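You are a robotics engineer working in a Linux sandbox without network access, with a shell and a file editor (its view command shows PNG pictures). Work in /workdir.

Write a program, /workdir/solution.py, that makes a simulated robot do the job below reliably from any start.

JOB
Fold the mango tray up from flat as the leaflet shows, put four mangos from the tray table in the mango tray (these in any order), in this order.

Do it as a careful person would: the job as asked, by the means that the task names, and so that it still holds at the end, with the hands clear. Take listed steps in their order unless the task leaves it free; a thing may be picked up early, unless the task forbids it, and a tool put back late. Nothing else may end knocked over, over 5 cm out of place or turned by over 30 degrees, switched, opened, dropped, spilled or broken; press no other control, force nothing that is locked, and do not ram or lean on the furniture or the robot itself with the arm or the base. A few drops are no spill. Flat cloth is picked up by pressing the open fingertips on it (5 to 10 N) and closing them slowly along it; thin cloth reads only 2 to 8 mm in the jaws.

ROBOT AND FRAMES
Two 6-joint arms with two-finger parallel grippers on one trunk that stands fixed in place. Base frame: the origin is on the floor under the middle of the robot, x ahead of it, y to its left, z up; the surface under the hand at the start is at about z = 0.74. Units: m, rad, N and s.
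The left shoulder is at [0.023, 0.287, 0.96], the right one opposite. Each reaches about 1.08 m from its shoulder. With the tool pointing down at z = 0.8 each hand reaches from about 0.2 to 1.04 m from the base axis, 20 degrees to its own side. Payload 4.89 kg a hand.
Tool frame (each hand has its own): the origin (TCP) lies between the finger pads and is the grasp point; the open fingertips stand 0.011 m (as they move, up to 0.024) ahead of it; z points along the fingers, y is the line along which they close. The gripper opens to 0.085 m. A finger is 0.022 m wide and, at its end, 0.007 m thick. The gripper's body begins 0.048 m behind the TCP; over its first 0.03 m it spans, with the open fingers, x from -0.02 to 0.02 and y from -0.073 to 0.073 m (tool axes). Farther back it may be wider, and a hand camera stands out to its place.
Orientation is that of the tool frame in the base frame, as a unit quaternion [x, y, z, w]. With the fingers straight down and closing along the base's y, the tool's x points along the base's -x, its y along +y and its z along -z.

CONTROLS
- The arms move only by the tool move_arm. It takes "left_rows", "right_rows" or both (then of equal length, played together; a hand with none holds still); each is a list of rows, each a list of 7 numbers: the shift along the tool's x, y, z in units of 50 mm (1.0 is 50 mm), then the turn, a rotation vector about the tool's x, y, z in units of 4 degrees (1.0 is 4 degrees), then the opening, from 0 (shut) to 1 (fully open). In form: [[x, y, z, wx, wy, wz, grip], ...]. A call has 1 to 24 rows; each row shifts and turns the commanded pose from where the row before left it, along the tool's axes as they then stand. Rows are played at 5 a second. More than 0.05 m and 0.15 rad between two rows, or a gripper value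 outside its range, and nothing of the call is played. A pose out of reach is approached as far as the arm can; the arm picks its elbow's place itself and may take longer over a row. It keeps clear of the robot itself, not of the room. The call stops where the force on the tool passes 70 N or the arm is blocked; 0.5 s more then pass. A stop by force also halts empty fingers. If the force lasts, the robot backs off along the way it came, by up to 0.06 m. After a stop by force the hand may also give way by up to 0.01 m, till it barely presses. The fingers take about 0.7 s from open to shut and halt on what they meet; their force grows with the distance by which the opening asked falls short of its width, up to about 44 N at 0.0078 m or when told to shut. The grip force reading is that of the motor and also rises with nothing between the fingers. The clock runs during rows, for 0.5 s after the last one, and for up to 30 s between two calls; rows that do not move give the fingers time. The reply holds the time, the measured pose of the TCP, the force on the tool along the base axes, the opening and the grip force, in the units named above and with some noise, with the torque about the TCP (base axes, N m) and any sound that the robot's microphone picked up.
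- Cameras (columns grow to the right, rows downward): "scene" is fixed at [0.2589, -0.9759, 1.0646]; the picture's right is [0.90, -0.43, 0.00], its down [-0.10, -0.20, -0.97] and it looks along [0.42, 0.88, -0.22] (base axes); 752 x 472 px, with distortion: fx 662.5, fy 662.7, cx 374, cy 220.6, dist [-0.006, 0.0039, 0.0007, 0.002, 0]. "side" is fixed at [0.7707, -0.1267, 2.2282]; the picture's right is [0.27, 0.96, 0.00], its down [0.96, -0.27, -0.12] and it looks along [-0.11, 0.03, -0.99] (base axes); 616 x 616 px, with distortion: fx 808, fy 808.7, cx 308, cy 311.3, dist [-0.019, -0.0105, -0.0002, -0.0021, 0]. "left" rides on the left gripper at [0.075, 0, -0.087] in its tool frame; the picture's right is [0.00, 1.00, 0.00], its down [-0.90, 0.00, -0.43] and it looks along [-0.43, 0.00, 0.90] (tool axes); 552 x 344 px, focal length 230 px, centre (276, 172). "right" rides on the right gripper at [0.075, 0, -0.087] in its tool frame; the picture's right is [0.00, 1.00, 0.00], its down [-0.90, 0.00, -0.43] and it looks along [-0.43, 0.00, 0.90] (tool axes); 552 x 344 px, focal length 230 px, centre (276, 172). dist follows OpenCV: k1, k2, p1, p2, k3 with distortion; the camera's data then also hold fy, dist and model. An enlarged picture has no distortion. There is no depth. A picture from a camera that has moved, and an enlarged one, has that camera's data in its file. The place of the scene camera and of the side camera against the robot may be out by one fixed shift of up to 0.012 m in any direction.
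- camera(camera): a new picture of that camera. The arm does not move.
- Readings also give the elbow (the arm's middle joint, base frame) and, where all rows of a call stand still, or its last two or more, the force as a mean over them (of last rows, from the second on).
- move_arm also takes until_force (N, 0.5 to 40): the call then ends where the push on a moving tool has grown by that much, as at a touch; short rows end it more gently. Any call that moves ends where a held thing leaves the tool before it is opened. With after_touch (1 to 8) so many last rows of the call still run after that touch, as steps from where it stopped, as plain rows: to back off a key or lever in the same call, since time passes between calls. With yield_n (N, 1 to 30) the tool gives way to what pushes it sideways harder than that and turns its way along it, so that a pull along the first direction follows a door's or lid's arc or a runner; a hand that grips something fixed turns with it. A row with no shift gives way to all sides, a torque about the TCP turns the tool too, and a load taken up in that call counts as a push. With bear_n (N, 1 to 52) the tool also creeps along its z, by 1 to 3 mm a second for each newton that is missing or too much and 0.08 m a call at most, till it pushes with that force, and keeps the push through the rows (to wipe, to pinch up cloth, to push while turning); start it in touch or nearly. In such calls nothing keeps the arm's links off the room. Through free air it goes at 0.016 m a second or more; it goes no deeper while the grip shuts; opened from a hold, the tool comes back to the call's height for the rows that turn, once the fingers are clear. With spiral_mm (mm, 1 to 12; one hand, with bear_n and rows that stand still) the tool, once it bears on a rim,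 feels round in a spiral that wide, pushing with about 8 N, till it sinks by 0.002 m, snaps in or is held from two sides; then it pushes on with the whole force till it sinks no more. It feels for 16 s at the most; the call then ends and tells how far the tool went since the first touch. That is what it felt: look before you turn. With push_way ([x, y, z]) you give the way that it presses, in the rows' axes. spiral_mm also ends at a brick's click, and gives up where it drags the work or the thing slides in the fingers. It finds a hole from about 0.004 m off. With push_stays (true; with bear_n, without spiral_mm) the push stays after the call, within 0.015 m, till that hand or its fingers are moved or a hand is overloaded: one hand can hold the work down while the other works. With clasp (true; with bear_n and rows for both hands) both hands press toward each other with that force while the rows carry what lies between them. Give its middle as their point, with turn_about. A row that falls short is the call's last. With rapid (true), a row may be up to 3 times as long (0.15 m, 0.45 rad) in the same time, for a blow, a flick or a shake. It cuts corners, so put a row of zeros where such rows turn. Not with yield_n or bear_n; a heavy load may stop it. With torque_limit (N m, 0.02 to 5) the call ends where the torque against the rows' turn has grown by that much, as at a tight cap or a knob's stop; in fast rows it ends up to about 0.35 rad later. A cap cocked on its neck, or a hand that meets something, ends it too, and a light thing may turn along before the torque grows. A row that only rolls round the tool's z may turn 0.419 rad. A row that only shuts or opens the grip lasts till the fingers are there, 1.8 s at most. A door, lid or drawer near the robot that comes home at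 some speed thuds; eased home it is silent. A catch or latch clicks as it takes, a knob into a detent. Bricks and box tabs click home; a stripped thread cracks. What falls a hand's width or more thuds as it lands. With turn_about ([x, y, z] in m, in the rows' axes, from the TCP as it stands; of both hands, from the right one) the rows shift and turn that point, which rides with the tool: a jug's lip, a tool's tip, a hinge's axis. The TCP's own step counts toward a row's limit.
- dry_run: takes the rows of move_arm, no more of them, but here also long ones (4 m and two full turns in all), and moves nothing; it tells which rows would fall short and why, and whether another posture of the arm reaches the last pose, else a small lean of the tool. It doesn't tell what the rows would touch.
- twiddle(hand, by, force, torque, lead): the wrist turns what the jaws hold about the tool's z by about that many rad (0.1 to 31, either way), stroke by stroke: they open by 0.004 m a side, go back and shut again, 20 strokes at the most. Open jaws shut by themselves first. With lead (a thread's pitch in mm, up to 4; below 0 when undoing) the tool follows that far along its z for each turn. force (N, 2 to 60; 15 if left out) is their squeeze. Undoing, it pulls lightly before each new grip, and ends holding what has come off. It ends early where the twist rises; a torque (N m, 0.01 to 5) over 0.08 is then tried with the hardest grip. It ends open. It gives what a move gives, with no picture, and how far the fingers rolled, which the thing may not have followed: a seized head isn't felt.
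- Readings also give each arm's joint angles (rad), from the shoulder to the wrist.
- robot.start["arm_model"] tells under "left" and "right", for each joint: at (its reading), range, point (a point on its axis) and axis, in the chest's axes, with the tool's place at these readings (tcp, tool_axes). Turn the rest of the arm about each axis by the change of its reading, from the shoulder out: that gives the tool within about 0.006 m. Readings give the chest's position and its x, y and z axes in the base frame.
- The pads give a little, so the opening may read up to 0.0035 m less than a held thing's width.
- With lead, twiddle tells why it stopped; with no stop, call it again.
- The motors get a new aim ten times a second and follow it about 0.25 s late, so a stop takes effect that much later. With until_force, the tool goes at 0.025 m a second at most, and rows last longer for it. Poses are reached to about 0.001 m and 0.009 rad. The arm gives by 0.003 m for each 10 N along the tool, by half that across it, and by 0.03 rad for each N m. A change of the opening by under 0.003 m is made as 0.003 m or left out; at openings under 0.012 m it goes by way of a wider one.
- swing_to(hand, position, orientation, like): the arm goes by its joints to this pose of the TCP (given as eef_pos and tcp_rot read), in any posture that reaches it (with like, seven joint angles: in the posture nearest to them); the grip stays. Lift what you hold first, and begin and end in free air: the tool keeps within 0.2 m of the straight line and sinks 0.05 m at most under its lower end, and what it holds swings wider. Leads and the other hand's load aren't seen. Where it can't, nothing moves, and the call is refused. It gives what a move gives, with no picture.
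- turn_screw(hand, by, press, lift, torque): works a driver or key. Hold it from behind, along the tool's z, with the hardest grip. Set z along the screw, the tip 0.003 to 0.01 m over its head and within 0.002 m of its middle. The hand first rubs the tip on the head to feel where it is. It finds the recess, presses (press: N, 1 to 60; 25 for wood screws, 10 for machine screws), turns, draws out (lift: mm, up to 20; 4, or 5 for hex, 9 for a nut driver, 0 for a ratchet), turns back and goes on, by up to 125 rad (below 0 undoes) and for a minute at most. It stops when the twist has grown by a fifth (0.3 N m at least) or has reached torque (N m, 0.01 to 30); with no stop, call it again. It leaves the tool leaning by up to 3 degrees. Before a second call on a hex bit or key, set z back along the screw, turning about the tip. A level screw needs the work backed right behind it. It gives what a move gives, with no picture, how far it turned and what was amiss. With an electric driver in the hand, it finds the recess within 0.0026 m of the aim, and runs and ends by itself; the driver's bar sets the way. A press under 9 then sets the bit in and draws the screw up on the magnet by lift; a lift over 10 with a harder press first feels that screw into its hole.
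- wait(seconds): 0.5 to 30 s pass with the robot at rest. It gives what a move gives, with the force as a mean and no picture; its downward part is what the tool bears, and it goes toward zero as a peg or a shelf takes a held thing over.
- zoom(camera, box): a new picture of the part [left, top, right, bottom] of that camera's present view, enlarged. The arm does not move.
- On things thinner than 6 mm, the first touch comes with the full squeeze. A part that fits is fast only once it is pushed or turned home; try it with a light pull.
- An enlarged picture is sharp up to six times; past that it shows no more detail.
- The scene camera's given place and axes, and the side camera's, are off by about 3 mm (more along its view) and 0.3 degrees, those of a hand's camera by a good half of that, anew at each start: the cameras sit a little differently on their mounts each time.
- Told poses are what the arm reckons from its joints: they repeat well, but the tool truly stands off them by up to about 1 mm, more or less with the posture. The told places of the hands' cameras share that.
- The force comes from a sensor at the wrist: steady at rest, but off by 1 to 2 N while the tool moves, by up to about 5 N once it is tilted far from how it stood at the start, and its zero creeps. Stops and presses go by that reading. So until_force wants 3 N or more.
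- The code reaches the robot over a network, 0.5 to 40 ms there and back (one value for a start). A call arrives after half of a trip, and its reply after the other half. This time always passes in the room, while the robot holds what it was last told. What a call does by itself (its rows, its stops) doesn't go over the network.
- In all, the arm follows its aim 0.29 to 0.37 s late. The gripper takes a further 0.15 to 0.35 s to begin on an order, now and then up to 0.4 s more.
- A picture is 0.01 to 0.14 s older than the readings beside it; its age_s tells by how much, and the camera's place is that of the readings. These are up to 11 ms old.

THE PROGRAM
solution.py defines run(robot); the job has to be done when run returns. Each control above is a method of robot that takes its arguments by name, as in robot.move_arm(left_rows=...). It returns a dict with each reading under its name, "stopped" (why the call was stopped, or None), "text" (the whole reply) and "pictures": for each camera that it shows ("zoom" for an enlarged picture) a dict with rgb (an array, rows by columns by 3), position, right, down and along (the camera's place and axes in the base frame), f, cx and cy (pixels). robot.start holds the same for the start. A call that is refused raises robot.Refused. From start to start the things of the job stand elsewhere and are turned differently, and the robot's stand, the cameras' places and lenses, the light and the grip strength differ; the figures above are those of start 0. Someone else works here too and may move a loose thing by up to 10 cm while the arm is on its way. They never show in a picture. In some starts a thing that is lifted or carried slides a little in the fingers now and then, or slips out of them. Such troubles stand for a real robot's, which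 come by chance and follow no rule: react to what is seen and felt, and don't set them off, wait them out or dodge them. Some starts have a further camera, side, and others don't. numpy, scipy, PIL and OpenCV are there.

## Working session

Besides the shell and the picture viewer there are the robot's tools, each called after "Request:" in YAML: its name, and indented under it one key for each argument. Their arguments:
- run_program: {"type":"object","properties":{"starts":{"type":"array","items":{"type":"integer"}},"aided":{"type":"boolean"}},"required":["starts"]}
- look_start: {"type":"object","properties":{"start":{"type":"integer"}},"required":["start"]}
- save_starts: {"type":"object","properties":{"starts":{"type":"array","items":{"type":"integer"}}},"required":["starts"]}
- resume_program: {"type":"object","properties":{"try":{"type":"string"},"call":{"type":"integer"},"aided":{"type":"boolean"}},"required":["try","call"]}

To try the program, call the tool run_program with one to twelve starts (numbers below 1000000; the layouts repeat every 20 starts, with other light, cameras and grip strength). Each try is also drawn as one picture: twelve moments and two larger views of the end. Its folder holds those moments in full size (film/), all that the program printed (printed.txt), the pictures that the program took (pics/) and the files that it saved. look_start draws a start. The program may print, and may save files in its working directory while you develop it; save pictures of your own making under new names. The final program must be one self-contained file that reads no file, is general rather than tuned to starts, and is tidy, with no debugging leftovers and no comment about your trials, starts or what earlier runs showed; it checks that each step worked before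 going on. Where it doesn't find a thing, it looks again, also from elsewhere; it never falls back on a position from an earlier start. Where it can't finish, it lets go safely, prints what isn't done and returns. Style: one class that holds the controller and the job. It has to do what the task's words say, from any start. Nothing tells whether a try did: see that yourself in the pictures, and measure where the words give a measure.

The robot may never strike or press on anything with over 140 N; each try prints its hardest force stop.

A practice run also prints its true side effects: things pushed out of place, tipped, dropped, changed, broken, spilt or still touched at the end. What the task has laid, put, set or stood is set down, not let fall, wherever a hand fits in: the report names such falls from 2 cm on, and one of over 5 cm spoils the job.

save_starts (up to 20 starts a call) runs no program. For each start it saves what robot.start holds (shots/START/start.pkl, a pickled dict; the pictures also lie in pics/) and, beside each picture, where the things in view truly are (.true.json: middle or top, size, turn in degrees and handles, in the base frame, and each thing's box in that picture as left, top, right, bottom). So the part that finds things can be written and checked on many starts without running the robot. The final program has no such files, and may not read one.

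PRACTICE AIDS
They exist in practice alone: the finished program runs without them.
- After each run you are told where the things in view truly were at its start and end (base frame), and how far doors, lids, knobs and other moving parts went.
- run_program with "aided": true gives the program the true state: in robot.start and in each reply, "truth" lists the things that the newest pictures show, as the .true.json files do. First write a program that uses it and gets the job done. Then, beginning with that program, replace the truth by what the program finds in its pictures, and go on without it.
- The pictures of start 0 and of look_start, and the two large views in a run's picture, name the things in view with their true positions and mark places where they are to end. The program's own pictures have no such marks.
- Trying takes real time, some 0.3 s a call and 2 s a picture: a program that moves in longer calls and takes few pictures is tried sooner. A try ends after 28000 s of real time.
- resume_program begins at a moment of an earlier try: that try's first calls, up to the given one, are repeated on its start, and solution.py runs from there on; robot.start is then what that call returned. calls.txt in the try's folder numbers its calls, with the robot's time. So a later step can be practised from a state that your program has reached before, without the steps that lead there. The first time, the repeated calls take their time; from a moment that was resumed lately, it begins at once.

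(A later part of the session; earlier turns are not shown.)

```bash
        return [np.array(outline) for outline in outlines]

    def faces(self, view, shape):
        """The panels' faces that are turned toward a camera."""
        eye, faces = self.in_tray(view["eye"]), []
        for outline in self.panels(shape):
            normal = np.cross(outline[1] - outline[0], outline[2] - outline[1])
            normal *= np.sign(normal @ (eye - outline[0])) / np.linalg.norm(normal)
            faces.append(outline + normal * CARD / 2)
        return faces

    def silhouette(self, view, faces, origin, yaw):
        """The share of each pixel that the tray covers."""
        height, width = view["card"].shape
        mask, axes = np.zeros((2 * height, 2 * width), np.uint8), self.turn(Z, yaw)
        for face in faces:
            corners = 2 * self.project(view, origin + face @ axes.T) + 0.5
            cv2.fillConvexPoly(mask, np.rint(16 * corners).astype(np.int32), 255, shift=4)
        return cv2.resize(mask, (width, height), interpolation=cv2.INTER_AREA).astype(np.float32) / 255

    def agreement(self, faces, origin, yaw):
        """Green covered less table covered, if the tray stood there."""
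        return sum(float(np.vdot(self.silhouette(view, own, origin, yaw), view["card"]))
                   for view, own in zip(self.views, faces))

    def fit_tray(self):
        """Refine the tray's place. Returns whether it then matches the pictures."""
        faces = [self.faces(view, self.shape) for view in self.views]
        for reach in (0.012, 0.003):
            axes = self.axes

            def place(change):
                return self.origin + axes[:, :2] @ change[:2], self.yaw + 250 * change[2]

            simplex = np.vstack([np.zeros(3), reach * np.eye(3)])
            best = minimize(lambda change: -self.agreement(faces, *place(change)), np.zeros(3), method="Nelder-Mead",
                            options={"initial_simplex": simplex, "xatol": 3e-4, "fatol": np.inf, "maxfev": 120})
            self.origin, self.yaw = place(best.x)
        return self.misfit(faces) < 0.2

    def misfit(self, faces):
        """The share of wrong pixels in bands just inside and just outside the tray's outline."""
        right = wrong = 0
        for view, own in zip(self.views, faces):
            mask = (self.silhouette(view, own, self.origin, self.yaw) > 0.5).astype(np.uint8)
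            depth = cv2.distanceTransform(mask, cv2.DIST_L2, 3) - cv2.distanceTransform(1 - mask, cv2.DIST_L2, 3)
            depth *= (view["eye"][2] - self.origin[2]) / view["f"]
            votes = (np.sign(depth) * view["card"])[(np.abs(depth) > 0.004) & (np.abs(depth) < 0.016)]
            right, wrong = right + (votes > 0.5).sum(), wrong + (votes < -0.5).sum()
        return 2 * wrong / (right + wrong) if right > 1000 else 1.0

    def search_tray(self, reach, swing):
        """Try a grid of places and turns round the present estimate and refine the best."""
        points = []
        for outline in self.panels(self.shape):
            first, second = outline[1] - outline[0], outline[-1] - outline[0]
            shares = [(np.arange(count) + 0.5) / count
                      for count in (round(np.linalg.norm(edge) / 0.022) for edge in (first, second))]
            points += [outline[0] + a * first + b * second for a in shares[0] for b in shares[1]]
        steps = np.arange(-reach, reach + 0.001, 0.015)
        origins = self.origin + np.array([(x, y, 0) for x in steps for y in steps])
        yaws = self.yaw + np.arange(-swing, swing + 1, 6)
        scores = [sum(self.card_at(view, origins[:, None] + np.array(points) @ self.turn(Z, yaw).T).sum(axis=1)
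                      for view in self.views) for yaw in yaws]
        turn, place = np.unravel_index(np.argmax(scores), np.shape(scores))
        self.origin, self.yaw = origins[place], yaws[turn]
        return self.fit_tray()

    def overview(self, x, y, spread=0.2):
        """Look down with both hands, from either side of a place on the table."""
        tool = np.diag([-1.0, 1.0, -1.0])
        self.attempt({hand: [(np.array([np.clip(x, 0.38, 0.74), y + end * spread, self.origin[2] + 0.32]), tool, 0.0)]
                      for end, hand in HAND.items()}, rest=1)
        self.resync()
        self.look()

    def survey(self, stages=({},)):
        """Find the tray from above. Returns which of the given stages it has reached."""
        origin, yaw = self.origin, self.yaw
        for dx, dy in ((0, 0), (-0.12, 0.08), (0.12, -0.08)):
            self.overview(origin[0] - 0.04 + dx, origin[1] + dy)
            for reach in (0, 0.15, 0.33):
                self.origin, self.yaw = origin, yaw
                if reach:
                    self.search_tray(reach, 48)
                for _ in range(2):
                    scores = [self.agreement([self.faces(view, {**self.shape, **stage}) for view in self.views],
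                                             self.origin, self.yaw) for stage in stages]
                    stage = int(np.argmax(scores))
                    self.shape.update(stages[stage])
                    if self.fit_tray():
                        return stage
        self.origin, self.yaw = origin, yaw
        raise RuntimeError("the tray is not to be seen")

    def confirm_tray(self):
        """Look once more from close by, in case the tray has been moved."""
        origin, yaw = self.origin, self.yaw
        self.look()
        if not self.fit_tray() or np.linalg.norm(self.origin - origin) > 0.01 or abs(self.yaw - yaw) > 3:
            self.origin, self.yaw = origin, yaw
            raise RuntimeError("the tray is not where it was")

    # ------------------------------------------------------------------ finding mangos

    def mangos_in(self, view):
        """Mangos by their yellow nets: place and heading in tray axes, and how much is seen."""
        count, labels = cv2.connectedComponents(view["net"])
        found = []
        for label in range(1, count):
            pixels = np.argwhere(labels == label)[:, ::-1]
            rays = np.column_stack([(pixels - view["centre"]) / view["f"], np.ones(len(pixels))]) @ view["axes"]
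            if len(pixels) < 60 or rays[:, 2].max() > -0.1:
                continue
            depths = (self.origin[2] + MANGO_Z - view["eye"][2]) / rays[:, 2]
            areas = (depths / view["f"]) ** 2 / np.linalg.norm(rays, axis=1)
            points = self.in_tray(view["eye"] + rays * depths[:, None])
            pieces = max(1, int(areas.sum() / NET_AREA + 0.45))
            order = np.argsort(points @ np.linalg.eigh(np.cov(points.T, aweights=areas))[1][:, -1])
            piece = np.minimum(np.cumsum(areas[order]) / areas.sum() * pieces, pieces - 0.5).astype(int)
            for own in (order[piece == index] for index in range(pieces)):
                centre = np.average(points[own], axis=0, weights=areas[own])
                sight = centre - self.in_tray(view["eye"])
                across = points[own] - np.outer(points[own] @ sight, sight) / (sight @ sight)
                axis = np.linalg.eigh(np.cov(across.T, aweights=areas[own]))[1][:, -1]
                axis = axis - sight * axis[2] / sight[2]
                heading = (np.degrees(np.arctan2(axis[1], axis[0])) + self.yaw + 90) % 180 - 90 - self.yaw
                if areas[own].sum() > 0.25 * NET_AREA and np.linalg.norm(centre) < 0.7:
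                    found.append({"at": centre[:2], "heading": heading, "seen": areas[own].sum() / NET_AREA,
                                  "span": np.percentile(points[own, 1], (1, 99)),
                                  "range": np.linalg.norm(sight)})
        return found

    def mangos(self):
        """Each mango in the latest pictures once, from the view that shows it best."""
        found = []
        sightings = [mango for view in self.views for mango in self.mangos_in(view)]
        for mango in sorted(sightings, key=lambda mango: mango["range"] + max(0, 0.8 - mango["seen"])):
            if all(np.linalg.norm(mango["at"] - other["at"]) > 0.042 for other in found):
                found.append(mango)
        return found

    @staticmethod
    def is_packed(mango):
        return abs(mango["at"][0]) < WALL_X and abs(mango["at"][1]) < INSIDE_Y

    def core(self, at, heading):
        """Points along a mango's axis; its body lies within MANGO_RADIUS of them."""
        return at + np.outer(np.linspace(-1, 1, 5), self.polar(MANGO_CORE, heading))

    # ------------------------------------------------------------------ handling mangos

    def detour(self, start, goal, height, **options):
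        """A path between tray points that keeps on the robot's side of the leaflet."""
        ahead = np.array(self.polar(1, -self.yaw))
        corners = [point - ahead * max(0.0, point @ ahead - 0.07) for point in (np.asarray(start), np.asarray(goal))]
        return [self.pose(*point, height, **options)
                for point, corner in ((corners[0], start), (corners[1], goal))
                if np.linalg.norm(point - corner) > 0.03 and np.linalg.norm(np.subtract(goal, start)) > 0.15]

    def pick(self, mango):
        """Grip a mango across its middle and lift it. Returns the hand and its heading."""
        hand = HAND[1 if mango["at"] @ self.polar(1, 90 - self.yaw) > 0 else -1]
        for _ in range(4):
            over = self.pose(*mango["at"], 0.15, gap=FULL_GAP, roll=mango["heading"])
            self.travel({hand: self.detour(self.tips(hand)[:2], mango["at"], 0.25, gap=FULL_GAP) + [over]})
            self.look(hand)
            loose = [other for other in self.mangos() if not self.is_packed(other)]
            nearest = min(loose, key=lambda other: np.linalg.norm(other["at"] - mango["at"]), default=None)
            if nearest is None or np.linalg.norm(nearest["at"] - mango["at"]) > 0.16:
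                raise RuntimeError("a mango is not where it was")
            settled = np.linalg.norm(nearest["at"] - mango["at"]) < 0.02 and nearest["seen"] > 0.75
            mango = nearest
            if settled:
                break
        else:
            raise RuntimeError("a mango cannot be seen whole")
        above, around = (self.pose(*mango["at"], z, gap=0.08, roll=mango["heading"]) for z in (0.068, 0.021))
        self.move({hand: [above]})
        self.move({hand: [around]}, guard=6)
        for gap in (0.053, 0.048, 0.043):
            self.grip(hand, gap)
            if self.gap(hand) > gap + 0.002:
                break
        else:
            self.grip(hand, FULL_GAP)
            raise RuntimeError("the jaws closed on nothing")
        self.move({hand: [self.shifted(hand, Z * 0.01), self.shifted(hand, Z * (CARRY - self.tips(hand)[2]))]}, step=0.03)
        return hand, mango["heading"]

    def holds(self, hand):
        return self.gap(hand) > self.aim[hand][2] * FULL_GAP + 0.0015

    def carry(self, hand, at, **options):
        grip, gap = self.aim[hand][2], self.gap(hand)
        path = self.detour(self.tips(hand)[:2], at, CARRY, gap=gap, roll=options.get("roll", 0))
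        path.append(self.pose(*at, CARRY, gap=gap, **options))
        self.travel({hand: [(position, tool, grip) for position, tool, _ in path]})
        if not self.holds(hand):
            raise RuntimeError("a mango slipped out of the jaws")

    def set_down(self, hand, at, floor, lean=0.0, roll=0.0):
        """Lower the held mango till it bears, open a little and draw the fingers out."""
        grip, gap = self.aim[hand][2], self.gap(hand)
        x, y = at[0], at[1] - 0.008 * np.sin(np.radians(lean))
        above, below = (self.pose(x, y, floor + z, lean, gap, roll)[:2] + (grip,) for z in (0.085, 0.008))
        self.move({hand: [above]})
        self.attempt({hand: [below]}, guard=5)
        if self.holds(hand) and self.tips(hand)[2] > floor + 0.034:
            self.move({hand: [self.shifted(hand, Z * (CARRY - self.tips(hand)[2]))]})
            raise RuntimeError("a mango met something on its way down")
        self.grip(hand, gap + 0.009)
        position, tool, grip = self.aim[hand]
        self.attempt({hand: [(position - tool[:, 2] * back, tool, grip) for back in (0.015, 0.03, 0.05, 0.11)]})

    def clearance(self, at, heading):
        """Room between a mango and all that the card and the fingers still have to sweep."""
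        boxes = [(WALL_X + WALL_HEIGHT + 0.003, 0.219), (0.18, 0.03)]
        core = self.core(at, heading)
        if self.shape["end", 1 if at[1] > 0 else -1][0] < 90:
            boxes += [(WALL_X, FLAP_TIP + 0.005), (0.016, FLAP_TIP + 0.032)]
        return min(np.linalg.norm(np.maximum(np.abs(core) - box, 0), axis=1).min() for box in boxes) - MANGO_RADIUS

    def free_spot(self, mango):
        """The nearest place for a mango where there is bare table all round."""
        steps = np.arange(-0.22, 0.221, 0.01)
        shifts = sorted(((x, y) for x in steps for y in steps), key=lambda shift: np.hypot(*shift))
        ring = np.array([self.polar(radius, angle) for radius in (0.03, 0.06) for angle in range(0, 360, 30)])
        for at in mango["at"] + np.array(shifts):
            if self.clearance(at, mango["heading"]) < 0.025:
                continue
            spots = (self.core(at, mango["heading"])[:, None] + ring).reshape(-1, 2)
            points = self.origin + spots @ self.axes[:, :2].T
            bare = np.any([self.card_at(view, points) < -0.5 for view in self.views], axis=0)
            own = np.linalg.norm(spots[:, None] - self.core(mango["at"], mango["heading"]), axis=2).min(axis=1) < 0.045
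            if np.mean(bare | own) > 0.93:
                return at
        raise RuntimeError("there is no free place for a mango that lies in the way")

    def make_room(self):
        """Set aside every mango that lies in the way of the folding."""
        for _ in range(2 * MANGOS):
            blockers = [mango for mango in self.mangos() if self.clearance(mango["at"], mango["heading"]) < 0.002]
            if not blockers:
                return
            spot = self.free_spot(blockers[0])
            hand, heading = self.pick(blockers[0])
            self.carry(hand, spot, roll=heading)
            self.set_down(hand, spot, 0.0, roll=heading)
            self.survey()
        raise RuntimeError("a mango stays in the way")

    def next_slot(self, packed, end):
        """Where the next mango goes, as (y, lean): the ends first, leaning clear of the wall."""
        spans = sorted(tuple(mango["span"]) for mango in packed)
        bounds = [-INSIDE_Y, *np.ravel(spans), INSIDE_Y]
        gaps = list(zip(bounds[::2], bounds[1::2]))
        for near in (end, -end):
            low, high = gaps[-1 if near > 0 else 0]
            if high - low > 0.08:
                return near * (INSIDE_Y - 0.046), -near * 20.0
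        low, high = max(gaps, key=lambda gap: gap[1] - gap[0])
        if high - low > 0.115:
            return (high - 0.038 if end > 0 else low + 0.038), -end * 10.0
        return (low + high) / 2, 0.0

    def find_loose_mango(self):
        x, y = self.origin[:2]
        for place in (None, (x - 0.2, y, 0.35), (x + 0.1, y, 0.42), (x - 0.04, y, 0.5)):
            if place:
                self.overview(*place)
            loose = [mango for mango in self.mangos() if not self.is_packed(mango)]
            if loose:
                return loose
        raise RuntimeError("no further mango is to be seen")

    def pack_one(self, packed):
        filled = sum(np.sign(mango["at"][1]) for mango in packed)
        mango = min(self.find_loose_mango(),
                    key=lambda mango: np.linalg.norm(mango["at"]) + filled * np.sign(mango["at"][1]))
        end = 1 if mango["at"] @ self.polar(1, 90 - self.yaw) > 0 else -1
        y, lean = self.next_slot(packed, end)
        tool = np.diag([-1.0, 1.0, -1.0])
        self.travel({HAND[-end]: [(self.origin + np.array([-0.06, -end * 0.33, 0.32]), tool, 0.0)]})
        hand, _ = self.pick(mango)
        for _ in range(3):
            self.carry(hand, (0.0, y), lean=lean)
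            origin, yaw = self.origin, self.yaw
            self.look()
            if not (self.fit_tray() or self.search_tray(0.15, 48)):
                self.origin, self.yaw = origin, yaw
                raise RuntimeError("the tray is not where it was")
            if np.linalg.norm(self.origin - origin) < 0.01:
                break
        self.set_down(hand, (0.0, y), CARD, lean)

    def put_back(self):
        """Set down on the table whatever mango is still held."""
        for end, hand in HAND.items():
            if self.gap(hand) > 0.04 and self.holds(hand):
                self.move({hand: [self.shifted(hand, Z * (CARRY - self.tips(hand)[2]))]})
                self.carry(hand, (0.0, end * 0.26))
                self.look(hand)
                spot = self.free_spot({"at": np.array([0.0, end * 0.26]), "heading": 0.0})
                self.carry(hand, spot)
                self.set_down(hand, spot, 0.0)

    def pack(self):
        for _ in range(MANGOS + 2 * TRIES):
            packed = [mango for mango in self.mangos() if self.is_packed(mango)]
            if len(packed) >= MANGOS:
                return
            try:
                self.pack_one(packed)
            except RuntimeError as trouble:
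                print(f"Packing a mango: {trouble}.")
                self.put_back()
            self.withdraw()
            self.survey()
        raise RuntimeError("not all four mangos are in the tray")

    # ------------------------------------------------------------------ folding

    def hold_floor(self, holder, spot, lean, force, worker, above, edge=False):
        """Bring both hands over the tray and pin its floor with one of them.

        The other waits at the tray point "above" (x, y, roll), or with edge stands there on the table.
        """
        x, y, roll = above
        self.travel({holder: [self.pose(*spot, HOVER, lean)], worker: [self.pose(x, y, HOVER, roll=roll)]})
        self.confirm_tray()
        if any(mango["seen"] > 0.75 and self.clearance(mango["at"], mango["heading"]) < -0.004
               for mango in self.mangos()):
            raise RuntimeError("a mango lies in the way")
        if not self.table_felt:
            self.feel_table(worker, x, y)
        paths = {holder: [self.pose(*spot, CARD + 0.006, lean)]}
        if edge:
            paths[worker] = [self.pose(x, y, 0.003, roll=roll)]
        self.move(paths, guard=8, rest=1)
        self.tare(holder, worker)
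        paths = {holder: [self.shifted(holder, -Z * (0.006 + 0.7 * force[2] / STIFFNESS))]}
        wanted = {holder: force}
        if edge:
            paths[worker], wanted[worker] = [self.shifted(worker, -Z * 0.004)], (None, None, 2.5)
        self.move(paths, step=0.004)
        self.press(wanted, rounds=3)
        if self.force(holder)[2] < 0.6 * force[2]:
            raise RuntimeError("the floor is not held")

    def feel_table(self, hand, x, y):
        self.move({hand: [self.pose(x, y, 0.025)]}, guard=8)
        if not self.attempt({hand: [self.pose(x, y, -0.02)]}, step=0.003, guard=3):
            raise RuntimeError("the table was not felt")
        height = self.tips(hand)[2]
        if abs(height) > 0.002:
            self.origin = self.origin + Z * height
        self.table_felt = True
        if abs(height) > 0.002:
            raise RuntimeError("the table's height had to be corrected")

    def lift_edge(self, hand, outward, edge, length, push, angle):
        """Push a fingertip against a panel's edge and carry the edge up on an arc about its crease."""
        start = self.tips(hand) @ outward
        self.move({hand: [self.shifted(hand, outward * (edge + FINGER_HALF - 0.003 - start))]}, step=0.003)
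        goal = np.where(outward != 0, outward * push, np.nan)
        goal[2] = 2.5
        self.press({hand: goal})
        offset = self.tips(hand) @ outward - FINGER_HALF - edge
        if offset < -0.008 or self.force(hand) @ outward < 0.6 * push:
            raise RuntimeError("the finger missed the card's edge")
        self.origin = self.origin + self.axes @ outward * offset
        radius = length - (self.measured(hand)[0] - self.aim[hand][0]) @ self.axes @ outward
        arc = [self.polar(radius, part) for part in np.arange(4, angle + 1, 4)]
        release = [self.polar(length + extra, angle) for extra in (0.006, 0.025)]
        arc, release = ([self.shifted(hand, outward * (out - radius) + Z * up) for out, up in points]
                        for points in (arc, release))
        self.move({hand: arc})
        if np.linalg.norm(self.force(hand)) < 4:
            raise RuntimeError("the edge slipped off the finger")
        self.move({hand: release})

    def raise_wall(self, side, stage):
        """Lift a long wall, then fold it nearly flat onto the floor so that it springs back upright."""
        worker, holder = HAND[1], HAND[-1]
        edge = WALL_X + WALL_HEIGHT
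        self.hold_floor(holder, (-side * 0.035, -0.025), -30, (-side * 8, None, 38),
                        worker, (side * (edge + 0.019), -0.015, 0), edge=stage == 0)
        if stage == 0:
            self.lift_edge(worker, X * side, edge, WALL_HEIGHT, 22, 76)

        def pusher(angle):
            out, up = self.polar(0.057, angle)
            return self.pose(side * (WALL_X + FINGER_HALF + out), 0.06, CARD / 2 + up)

        behind = [self.pose(side * x, 0.06, z) for x, z in ((0.158, 0.07), (0.158, 0.014), (0.138, 0.026), (0.11, 0.05))]
        self.move({worker: behind[:2]})
        self.move({worker: behind[2:] + [pusher(angle) for angle in range(80, 171, 10)]}, step=0.012)
        for angle in range(174, 187, 4):
            x, _, z = self.tips(worker)
            if np.degrees(np.arctan2(z - CARD, side * x - FINGER_HALF - WALL_X)) > 161.5 \
                    or np.linalg.norm(self.force(worker)) > 36:
                break
            self.move({worker: [pusher(angle)]})
        if np.linalg.norm(self.force(worker)) < 4:
            raise RuntimeError("the wall was not under the finger")
        self.move({worker: [pusher(angle) for angle in range(160, 69, -15)] + [self.pose(side * 0.125, 0.06, 0.06)]})

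    def fold_ears(self, end, _stage):
        """Sweep both ears of an end round to the long walls, so that they spring back square."""
        worker, holder = HAND[end], HAND[-end]

        def finger(side, angle, z=0.033):
            (out, inward), (back, aside) = self.polar(0.05, angle), self.polar(0.0125, angle - 90)
            return self.pose(side * (WALL_X - inward - aside), end * (EAR_Y + out + back), z)

        self.hold_floor(holder, (0.0, -end * 0.045), -end * 10, (None, None, 25), worker, (0.0, end * 0.2, 0))
        for side in (-1, 1):
            self.move({worker: [finger(side, -70, HOVER), finger(side, -70, 0.07), finger(side, -70)]})
            sweep = [*range(-55, 171, 15), 178, 178, *range(160, 59, -20)]
            self.move({worker: [finger(side, angle) for angle in sweep] + [finger(side, 60, HOVER)]})
        if end == 1:
            self.square_walls(worker, end)

    def square_walls(self, hand, end):
        """Nudge the long walls upright, so that the ears' tops pass under the end walls."""
        for side in (1, -1):
            outside, beside, against = (self.pose(side * (x + FINGER_HALF), end * 0.09, z)
                                        for x, z in ((0.105, HOVER), (0.1, 0.055), (0.0745, 0.055)))
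            self.move({hand: [outside, beside]})
            self.move({hand: [against, against, beside]}, step=0.007)
            self.move({hand: [outside]})

    def fold_end(self, end, stage):
        """Raise an end flap, roll its inner wall over the ears and press the tabs home."""
        worker, holder = HAND[end], HAND[-end]
        self.end_in_work = end

        def fork(path, gap=FORK_GAP):
            return [self.pose(0, end * y, z, end * lean, gap) for y, z, lean in path]

        self.hold_floor(holder, (0.0, -end * 0.045), -end * 10, (None, -end * 4, 36), worker,
                        (0.0, end * (FLAP_TIP + 0.018), -end * 90 if stage == 0 else 0), edge=stage == 0)
        if stage == 0:
            self.lift_edge(worker, Y * end, FLAP_TIP, END_PANELS[2][0] + 0.002, 15, 64)
        if stage <= 2:
            self.move({worker: fork(((0.303, 0.085, 0), (0.303, 0.008, 0)), 0.0)})
            self.move({worker: fork(RAISE_PATH, 0.0) + fork(TOPPLE_PATH)}, step=0.01)
            self.lower_fork(worker, fork(ROLL_PATH))
        elif stage == 3:
            self.move({worker: fork(((0.22, 0.13, 45), (0.215, 0.07, 45)), 0.07)})
            self.move({worker: fork(((0.126, 0.078, 45),), 0.07) + fork(((0.139, 0.075, 40),))}, step=0.01)
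            self.lower_fork(worker, fork(ROLL_PATH[1:]))
        else:
            self.move({worker: fork(((0.135, HOVER, 0),), 0.04)})
            self.move({worker: fork(((0.135, 0.03, 0),), 0.04)}, guard=15)
            self.lower_fork(worker, fork(ROLL_PATH[-1:]))
        position, tool = self.measured(holder)
        self.move({holder: [(position + Z * lift, tool, 0.0) for lift in (0.003, HOVER)]})
        self.squeeze_end(worker, end)
        self.press_tabs(worker, end)

    def lower_fork(self, hand, path):
        """Run down a path with the card sliding through the jaws, which the robot may take for a loss."""
        for _ in range(TRIES):
            stopped = self.attempt({hand: path}, step=0.008)
            if not stopped:
                return
            if "left the tool" not in stopped:
                break
            height = self.measured(hand)[0][2]
            path = [pose for pose in path[:-1] if pose[0][2] < height] + path[-1:]
        raise RuntimeError(stopped)

    def squeeze_end(self, hand, end):
        """Pinch inner and outer wall together low down, which walks the tabs over to their slots."""
        for _ in range(4):
            self.grip(hand, 0.0)
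            self.attempt({hand: [self.shifted(hand)]}, rest=2)
            thickness = self.gap(hand)
            self.grip(hand, 0.024)
            if thickness < 0.0115:
                break
        if not 2.4 * CARD < thickness < 0.0115:
            raise RuntimeError("the end wall did not close round the ears")
        self.origin = self.origin + self.axes @ Y * (self.tips(hand)[1] - end * END_MIDDLE)
        self.move({hand: [self.pose(0, end * END_MIDDLE, z, gap=0.024) for z in (0.025, HOVER)]})

    def press_tabs(self, hand, end):
        self.grip(hand, 0.0)
        for x in (0.0, 0.04, -0.04):
            self.move({hand: [self.pose(x, end * END_MIDDLE, z) for z in (0.088, 0.079)]}, rest=1)
            self.tare(hand)
            self.move({hand: [self.shifted(hand, -Z * 0.012)]}, step=0.004)
            self.press({hand: (None, None, 27)}, rounds=3, tolerance=3)
            self.move({hand: [self.pose(x, end * END_MIDDLE, 0.088)]})
            if self.clicks[end] >= 2:
                return
        raise RuntimeError("the tabs did not click")

    def achieve(self, name, step, which, stages):
        """Repeat a folding step till it runs through and the pictures show the last of its stages."""
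        stage = 0
        for _ in range(TRIES):
            try:
                self.make_room()
                step(which, stage)
                self.shape.update(stages[-1])
                trouble = None
            except RuntimeError as error:
                trouble = error
                print(f"Folding the {name}: {trouble}.")
                self.put_back()
            self.withdraw()
            stage = self.survey(stages)
            if not trouble and stage == len(stages) - 1:
                return
        raise RuntimeError(f"the {name} could not be folded")

    def fold(self):
        for side, name in ((1, "back wall"), (-1, "front wall")):
            self.achieve(name, self.raise_wall, side,
                         [{("wall", side): wall, ("ear", side, 1): ear, ("ear", side, -1): ear}
                          for wall, ear in ((0, 0), (30, 0), (50, 0), (68, 0), (85, -38))])
        for end, wall in ((-1, 83), (1, 87)):
            self.achieve(f"{HAND[end]} ears", self.fold_ears, end,
                         [{("ear", 1, end): back, ("ear", -1, end): front, ("wall", 1): wall, ("wall", -1): wall}
                          for back, front in ((-38, -38), (-38, 86), (86, -38), (0, 86), (86, 0), (86, 86))])
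        for end in HAND:
            self.achieve(f"{HAND[end]} end wall", self.fold_end, end,
                         [{("end", end): angles}
                          for angles in ((0, 0, 0), (0, 0, 30), (40, 5, 30), (52, 30, 70), (90, 90, 90))])

    def run(self):
        undone = "the tray is not folded and the mangos are not packed"
        try:
            self.views = [self.view(self.robot.start["pictures"][hand]) for hand in HAND.values()]
            self.search_tray(0.3, 48)
            self.survey()
            self.fold()
            undone = "the mangos are not all packed"
            self.pack()
            print("The tray is folded and holds four mangos.")
        except RuntimeError as trouble:
            print(f"Giving up, {undone}: {trouble}.")
        self.withdraw()


def run(robot):
    MangoTrayJob(robot).run()
EOF
cat > dev/off.py <<'EOF'
import sys,pickle,json,time,numpy as np
sys.path.insert(0,'/workdir/dev'); import job
class R: Refused=ValueError
for k in range(20):
    r=R(); r.start=pickle.load(open(f'/workdir/shots/{k}/start.pkl','rb')); j=job.MangoTrayJob(r)
    th=json.load(open(f'/workdir/shots/{k}/pics/000_side.true.json'))['things']
    for c in('left','right'): th+=json.load(open(f'/workdir/shots/{k}/pics/000_{c}.true.json'))['things']
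    t=[x for x in th if x['name']=='mango tray'][0]
    t0=time.time(); j.views=[j.view(r.start['pictures'][h]) for h in('left','right')]; ok=j.search_tray(0.3,48); t1=time.time()-t0
    mf=j.misfit([j.faces(v,j.shape) for v in j.views])
    out=[]
    for m in j.mangos():
        x=min((x for x in th if x['name']=='mango'),key=lambda x:np.linalg.norm(j.in_tray(np.array(x['centre']))[:2]-m['at']))
        d=m['at']-j.in_tray(np.array(x['centre']))[:2]; a=np.radians(x['yaw']-j.yaw)
        out.append(f"({1000*(d@[np.cos(a),np.sin(a)]):.0f},{1000*(d@[-np.sin(a),np.cos(a)]):.0f},{(m['heading']+j.yaw-x['yaw']+90)%180-90:.0f}° {m['seen']:.2f} c{1000*j.clearance(m['at'],m['heading']):.0f})")
    print(k,ok,f"{mf:.3f}",np.round(-1000*j.in_tray(np.array(t['centre']))[:2],1),f"{(j.yaw-t['yaw'])%180-90:.1f} {t1:.1f}s",*out)
EOF
python3 dev/off.py
```

```text
0 True 0.000 [ 0.7 -0.5] 0.1 0.9s (14,-1,-28° 0.95 c35) (9,1,5° 1.09 c27) (-1,1,3° 1.08 c74) (4,-1,-8° 1.01 c63)
1 True 0.000 [0.3 2.5] -0.4 0.8s (3,1,5° 1.19 c19) (5,0,-6° 1.19 c65) (-8,3,28° 0.84 c118)
2 True 0.017 [-0.9 -0.9] 0.5 0.8s (2,-0,-2° 1.20 c4) (5,-3,-3° 1.26 c7) (9,1,-2° 1.07 c-5) (12,-2,-5° 1.10 c-5)
3 True 0.000 [0.2 2.9] -0.4 0.8s (5,-1,-9° 1.16 c81) (3,2,-2° 1.15 c3) (13,1,1° 0.98 c55) (16,3,-5° 0.89 c115)
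4 True 0.004 [-1.5 -2.1] -0.1 0.8s (1,-2,-0° 1.15 c35) (2,-1,-7° 1.13 c116) (9,-3,3° 1.13 c2) (3,-1,3° 1.04 c27)
5 True 0.000 [-0.2  0.9] -0.1 0.8s (2,0,-9° 0.97 c6) (10,-1,-4° 1.21 c122) (3,0,8° 1.15 c123) (10,-4,-5° 1.13 c45)
6 True 0.000 [-1.1 -2.3] -0.4 0.8s (1,-3,-3° 1.13 c83) (6,-3,-3° 1.16 c52) (5,-0,-2° 1.16 c-1) (12,0,1° 1.06 c101)
7 True 0.000 [-0.   0.2] -0.1 0.8s (-0,-1,-2° 1.21 c37) (1,-0,-2° 1.20 c9) (9,3,5° 1.19 c114)
8 True 0.002 [-1.4 -1.6] 0.2 0.8s (7,-4,-2° 1.14 c53) (3,2,-4° 1.19 c-27) (7,-1,6° 1.16 c114)
9 True 0.000 [-0.8 -1.9] 0.7 0.8s (0,-2,-2° 1.18 c34) (7,-5,-6° 1.21 c118) (7,-2,3° 1.19 c25) (23,0,-16° 0.88 c60)
10 True 0.000 [-2.2 -1.8] -0.8 0.8s (6,-1,-12° 0.98 c48) (0,-4,-4° 1.18 c-7) (5,-4,-4° 1.08 c43)
11 True 0.005 [1.1 0.3] 0.2 0.8s (7,0,-5° 1.19 c12) (3,-1,-2° 1.16 c-11) (7,0,-4° 1.12 c22) (-20,-10,-19° 0.51 c65)
12 True 0.000 [0.5 0.8] 0.3 0.8s (5,-1,-9° 1.14 c123) (2,-2,-1° 1.14 c-16) (11,1,-8° 1.00 c61) (-34,-7,72° 0.28 c23)
13 True 0.000 [0.2 2.3] -0.0 0.8s (1,1,-1° 1.14 c22) (8,-3,7° 0.95 c73) (8,2,5° 1.15 c79) (3,-1,-2° 1.19 c111)
14 True 0.017 [-1.3  0.9] -0.9 0.8s (6,0,4° 1.19 c-6) (-2,1,-3° 1.16 c17)
15 True 0.000 [-0.1  0.7] -0.1 0.8s (8,3,-8° 1.12 c88) (13,1,-75° 0.66 c78) (1,7,10° 0.88 c-1)
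16 True 0.052 [-0.8 -1.2] -0.5 0.8s (2,1,-2° 1.12 c-30) (6,-3,-3° 1.19 c50) (3,2,-3° 0.97 c98) (4,-4,-2° 1.11 c54)
17 True 0.000 [-0.8 -0.1] -0.3 0.8s (2,1,-5° 1.16 c25) (7,1,-1° 1.16 c37) (6,0,-3° 1.11 c50) (16,-4,2° 0.99 c26)
18 True 0.001 [-0.3  0.3] -0.1 0.8s (5,0,-1° 1.22 c-30) (8,1,-4° 1.16 c-17) (-1,0,1° 1.10 c157) (6,-0,5° 1.16 c26)
19 True 0.000 [-1.   0.5] 0.4 0.8s (1,-2,-2° 1.17 c22) (7,0,-5° 1.23 c58) (2,-2,0° 1.14 c37) (9,2,-4° 1.09 c2)
```

```bash
cd /workdir && ls && ls dev && wc -l dev/job.py
```

```text
dev
pics
runs
shots
show.py
solution.py
start0
clear.py
col.py
job.py
last.sh
lib.py
mk.sh
off.py
ortho.py
sheet.py
walls.py
805 dev/job.py
```

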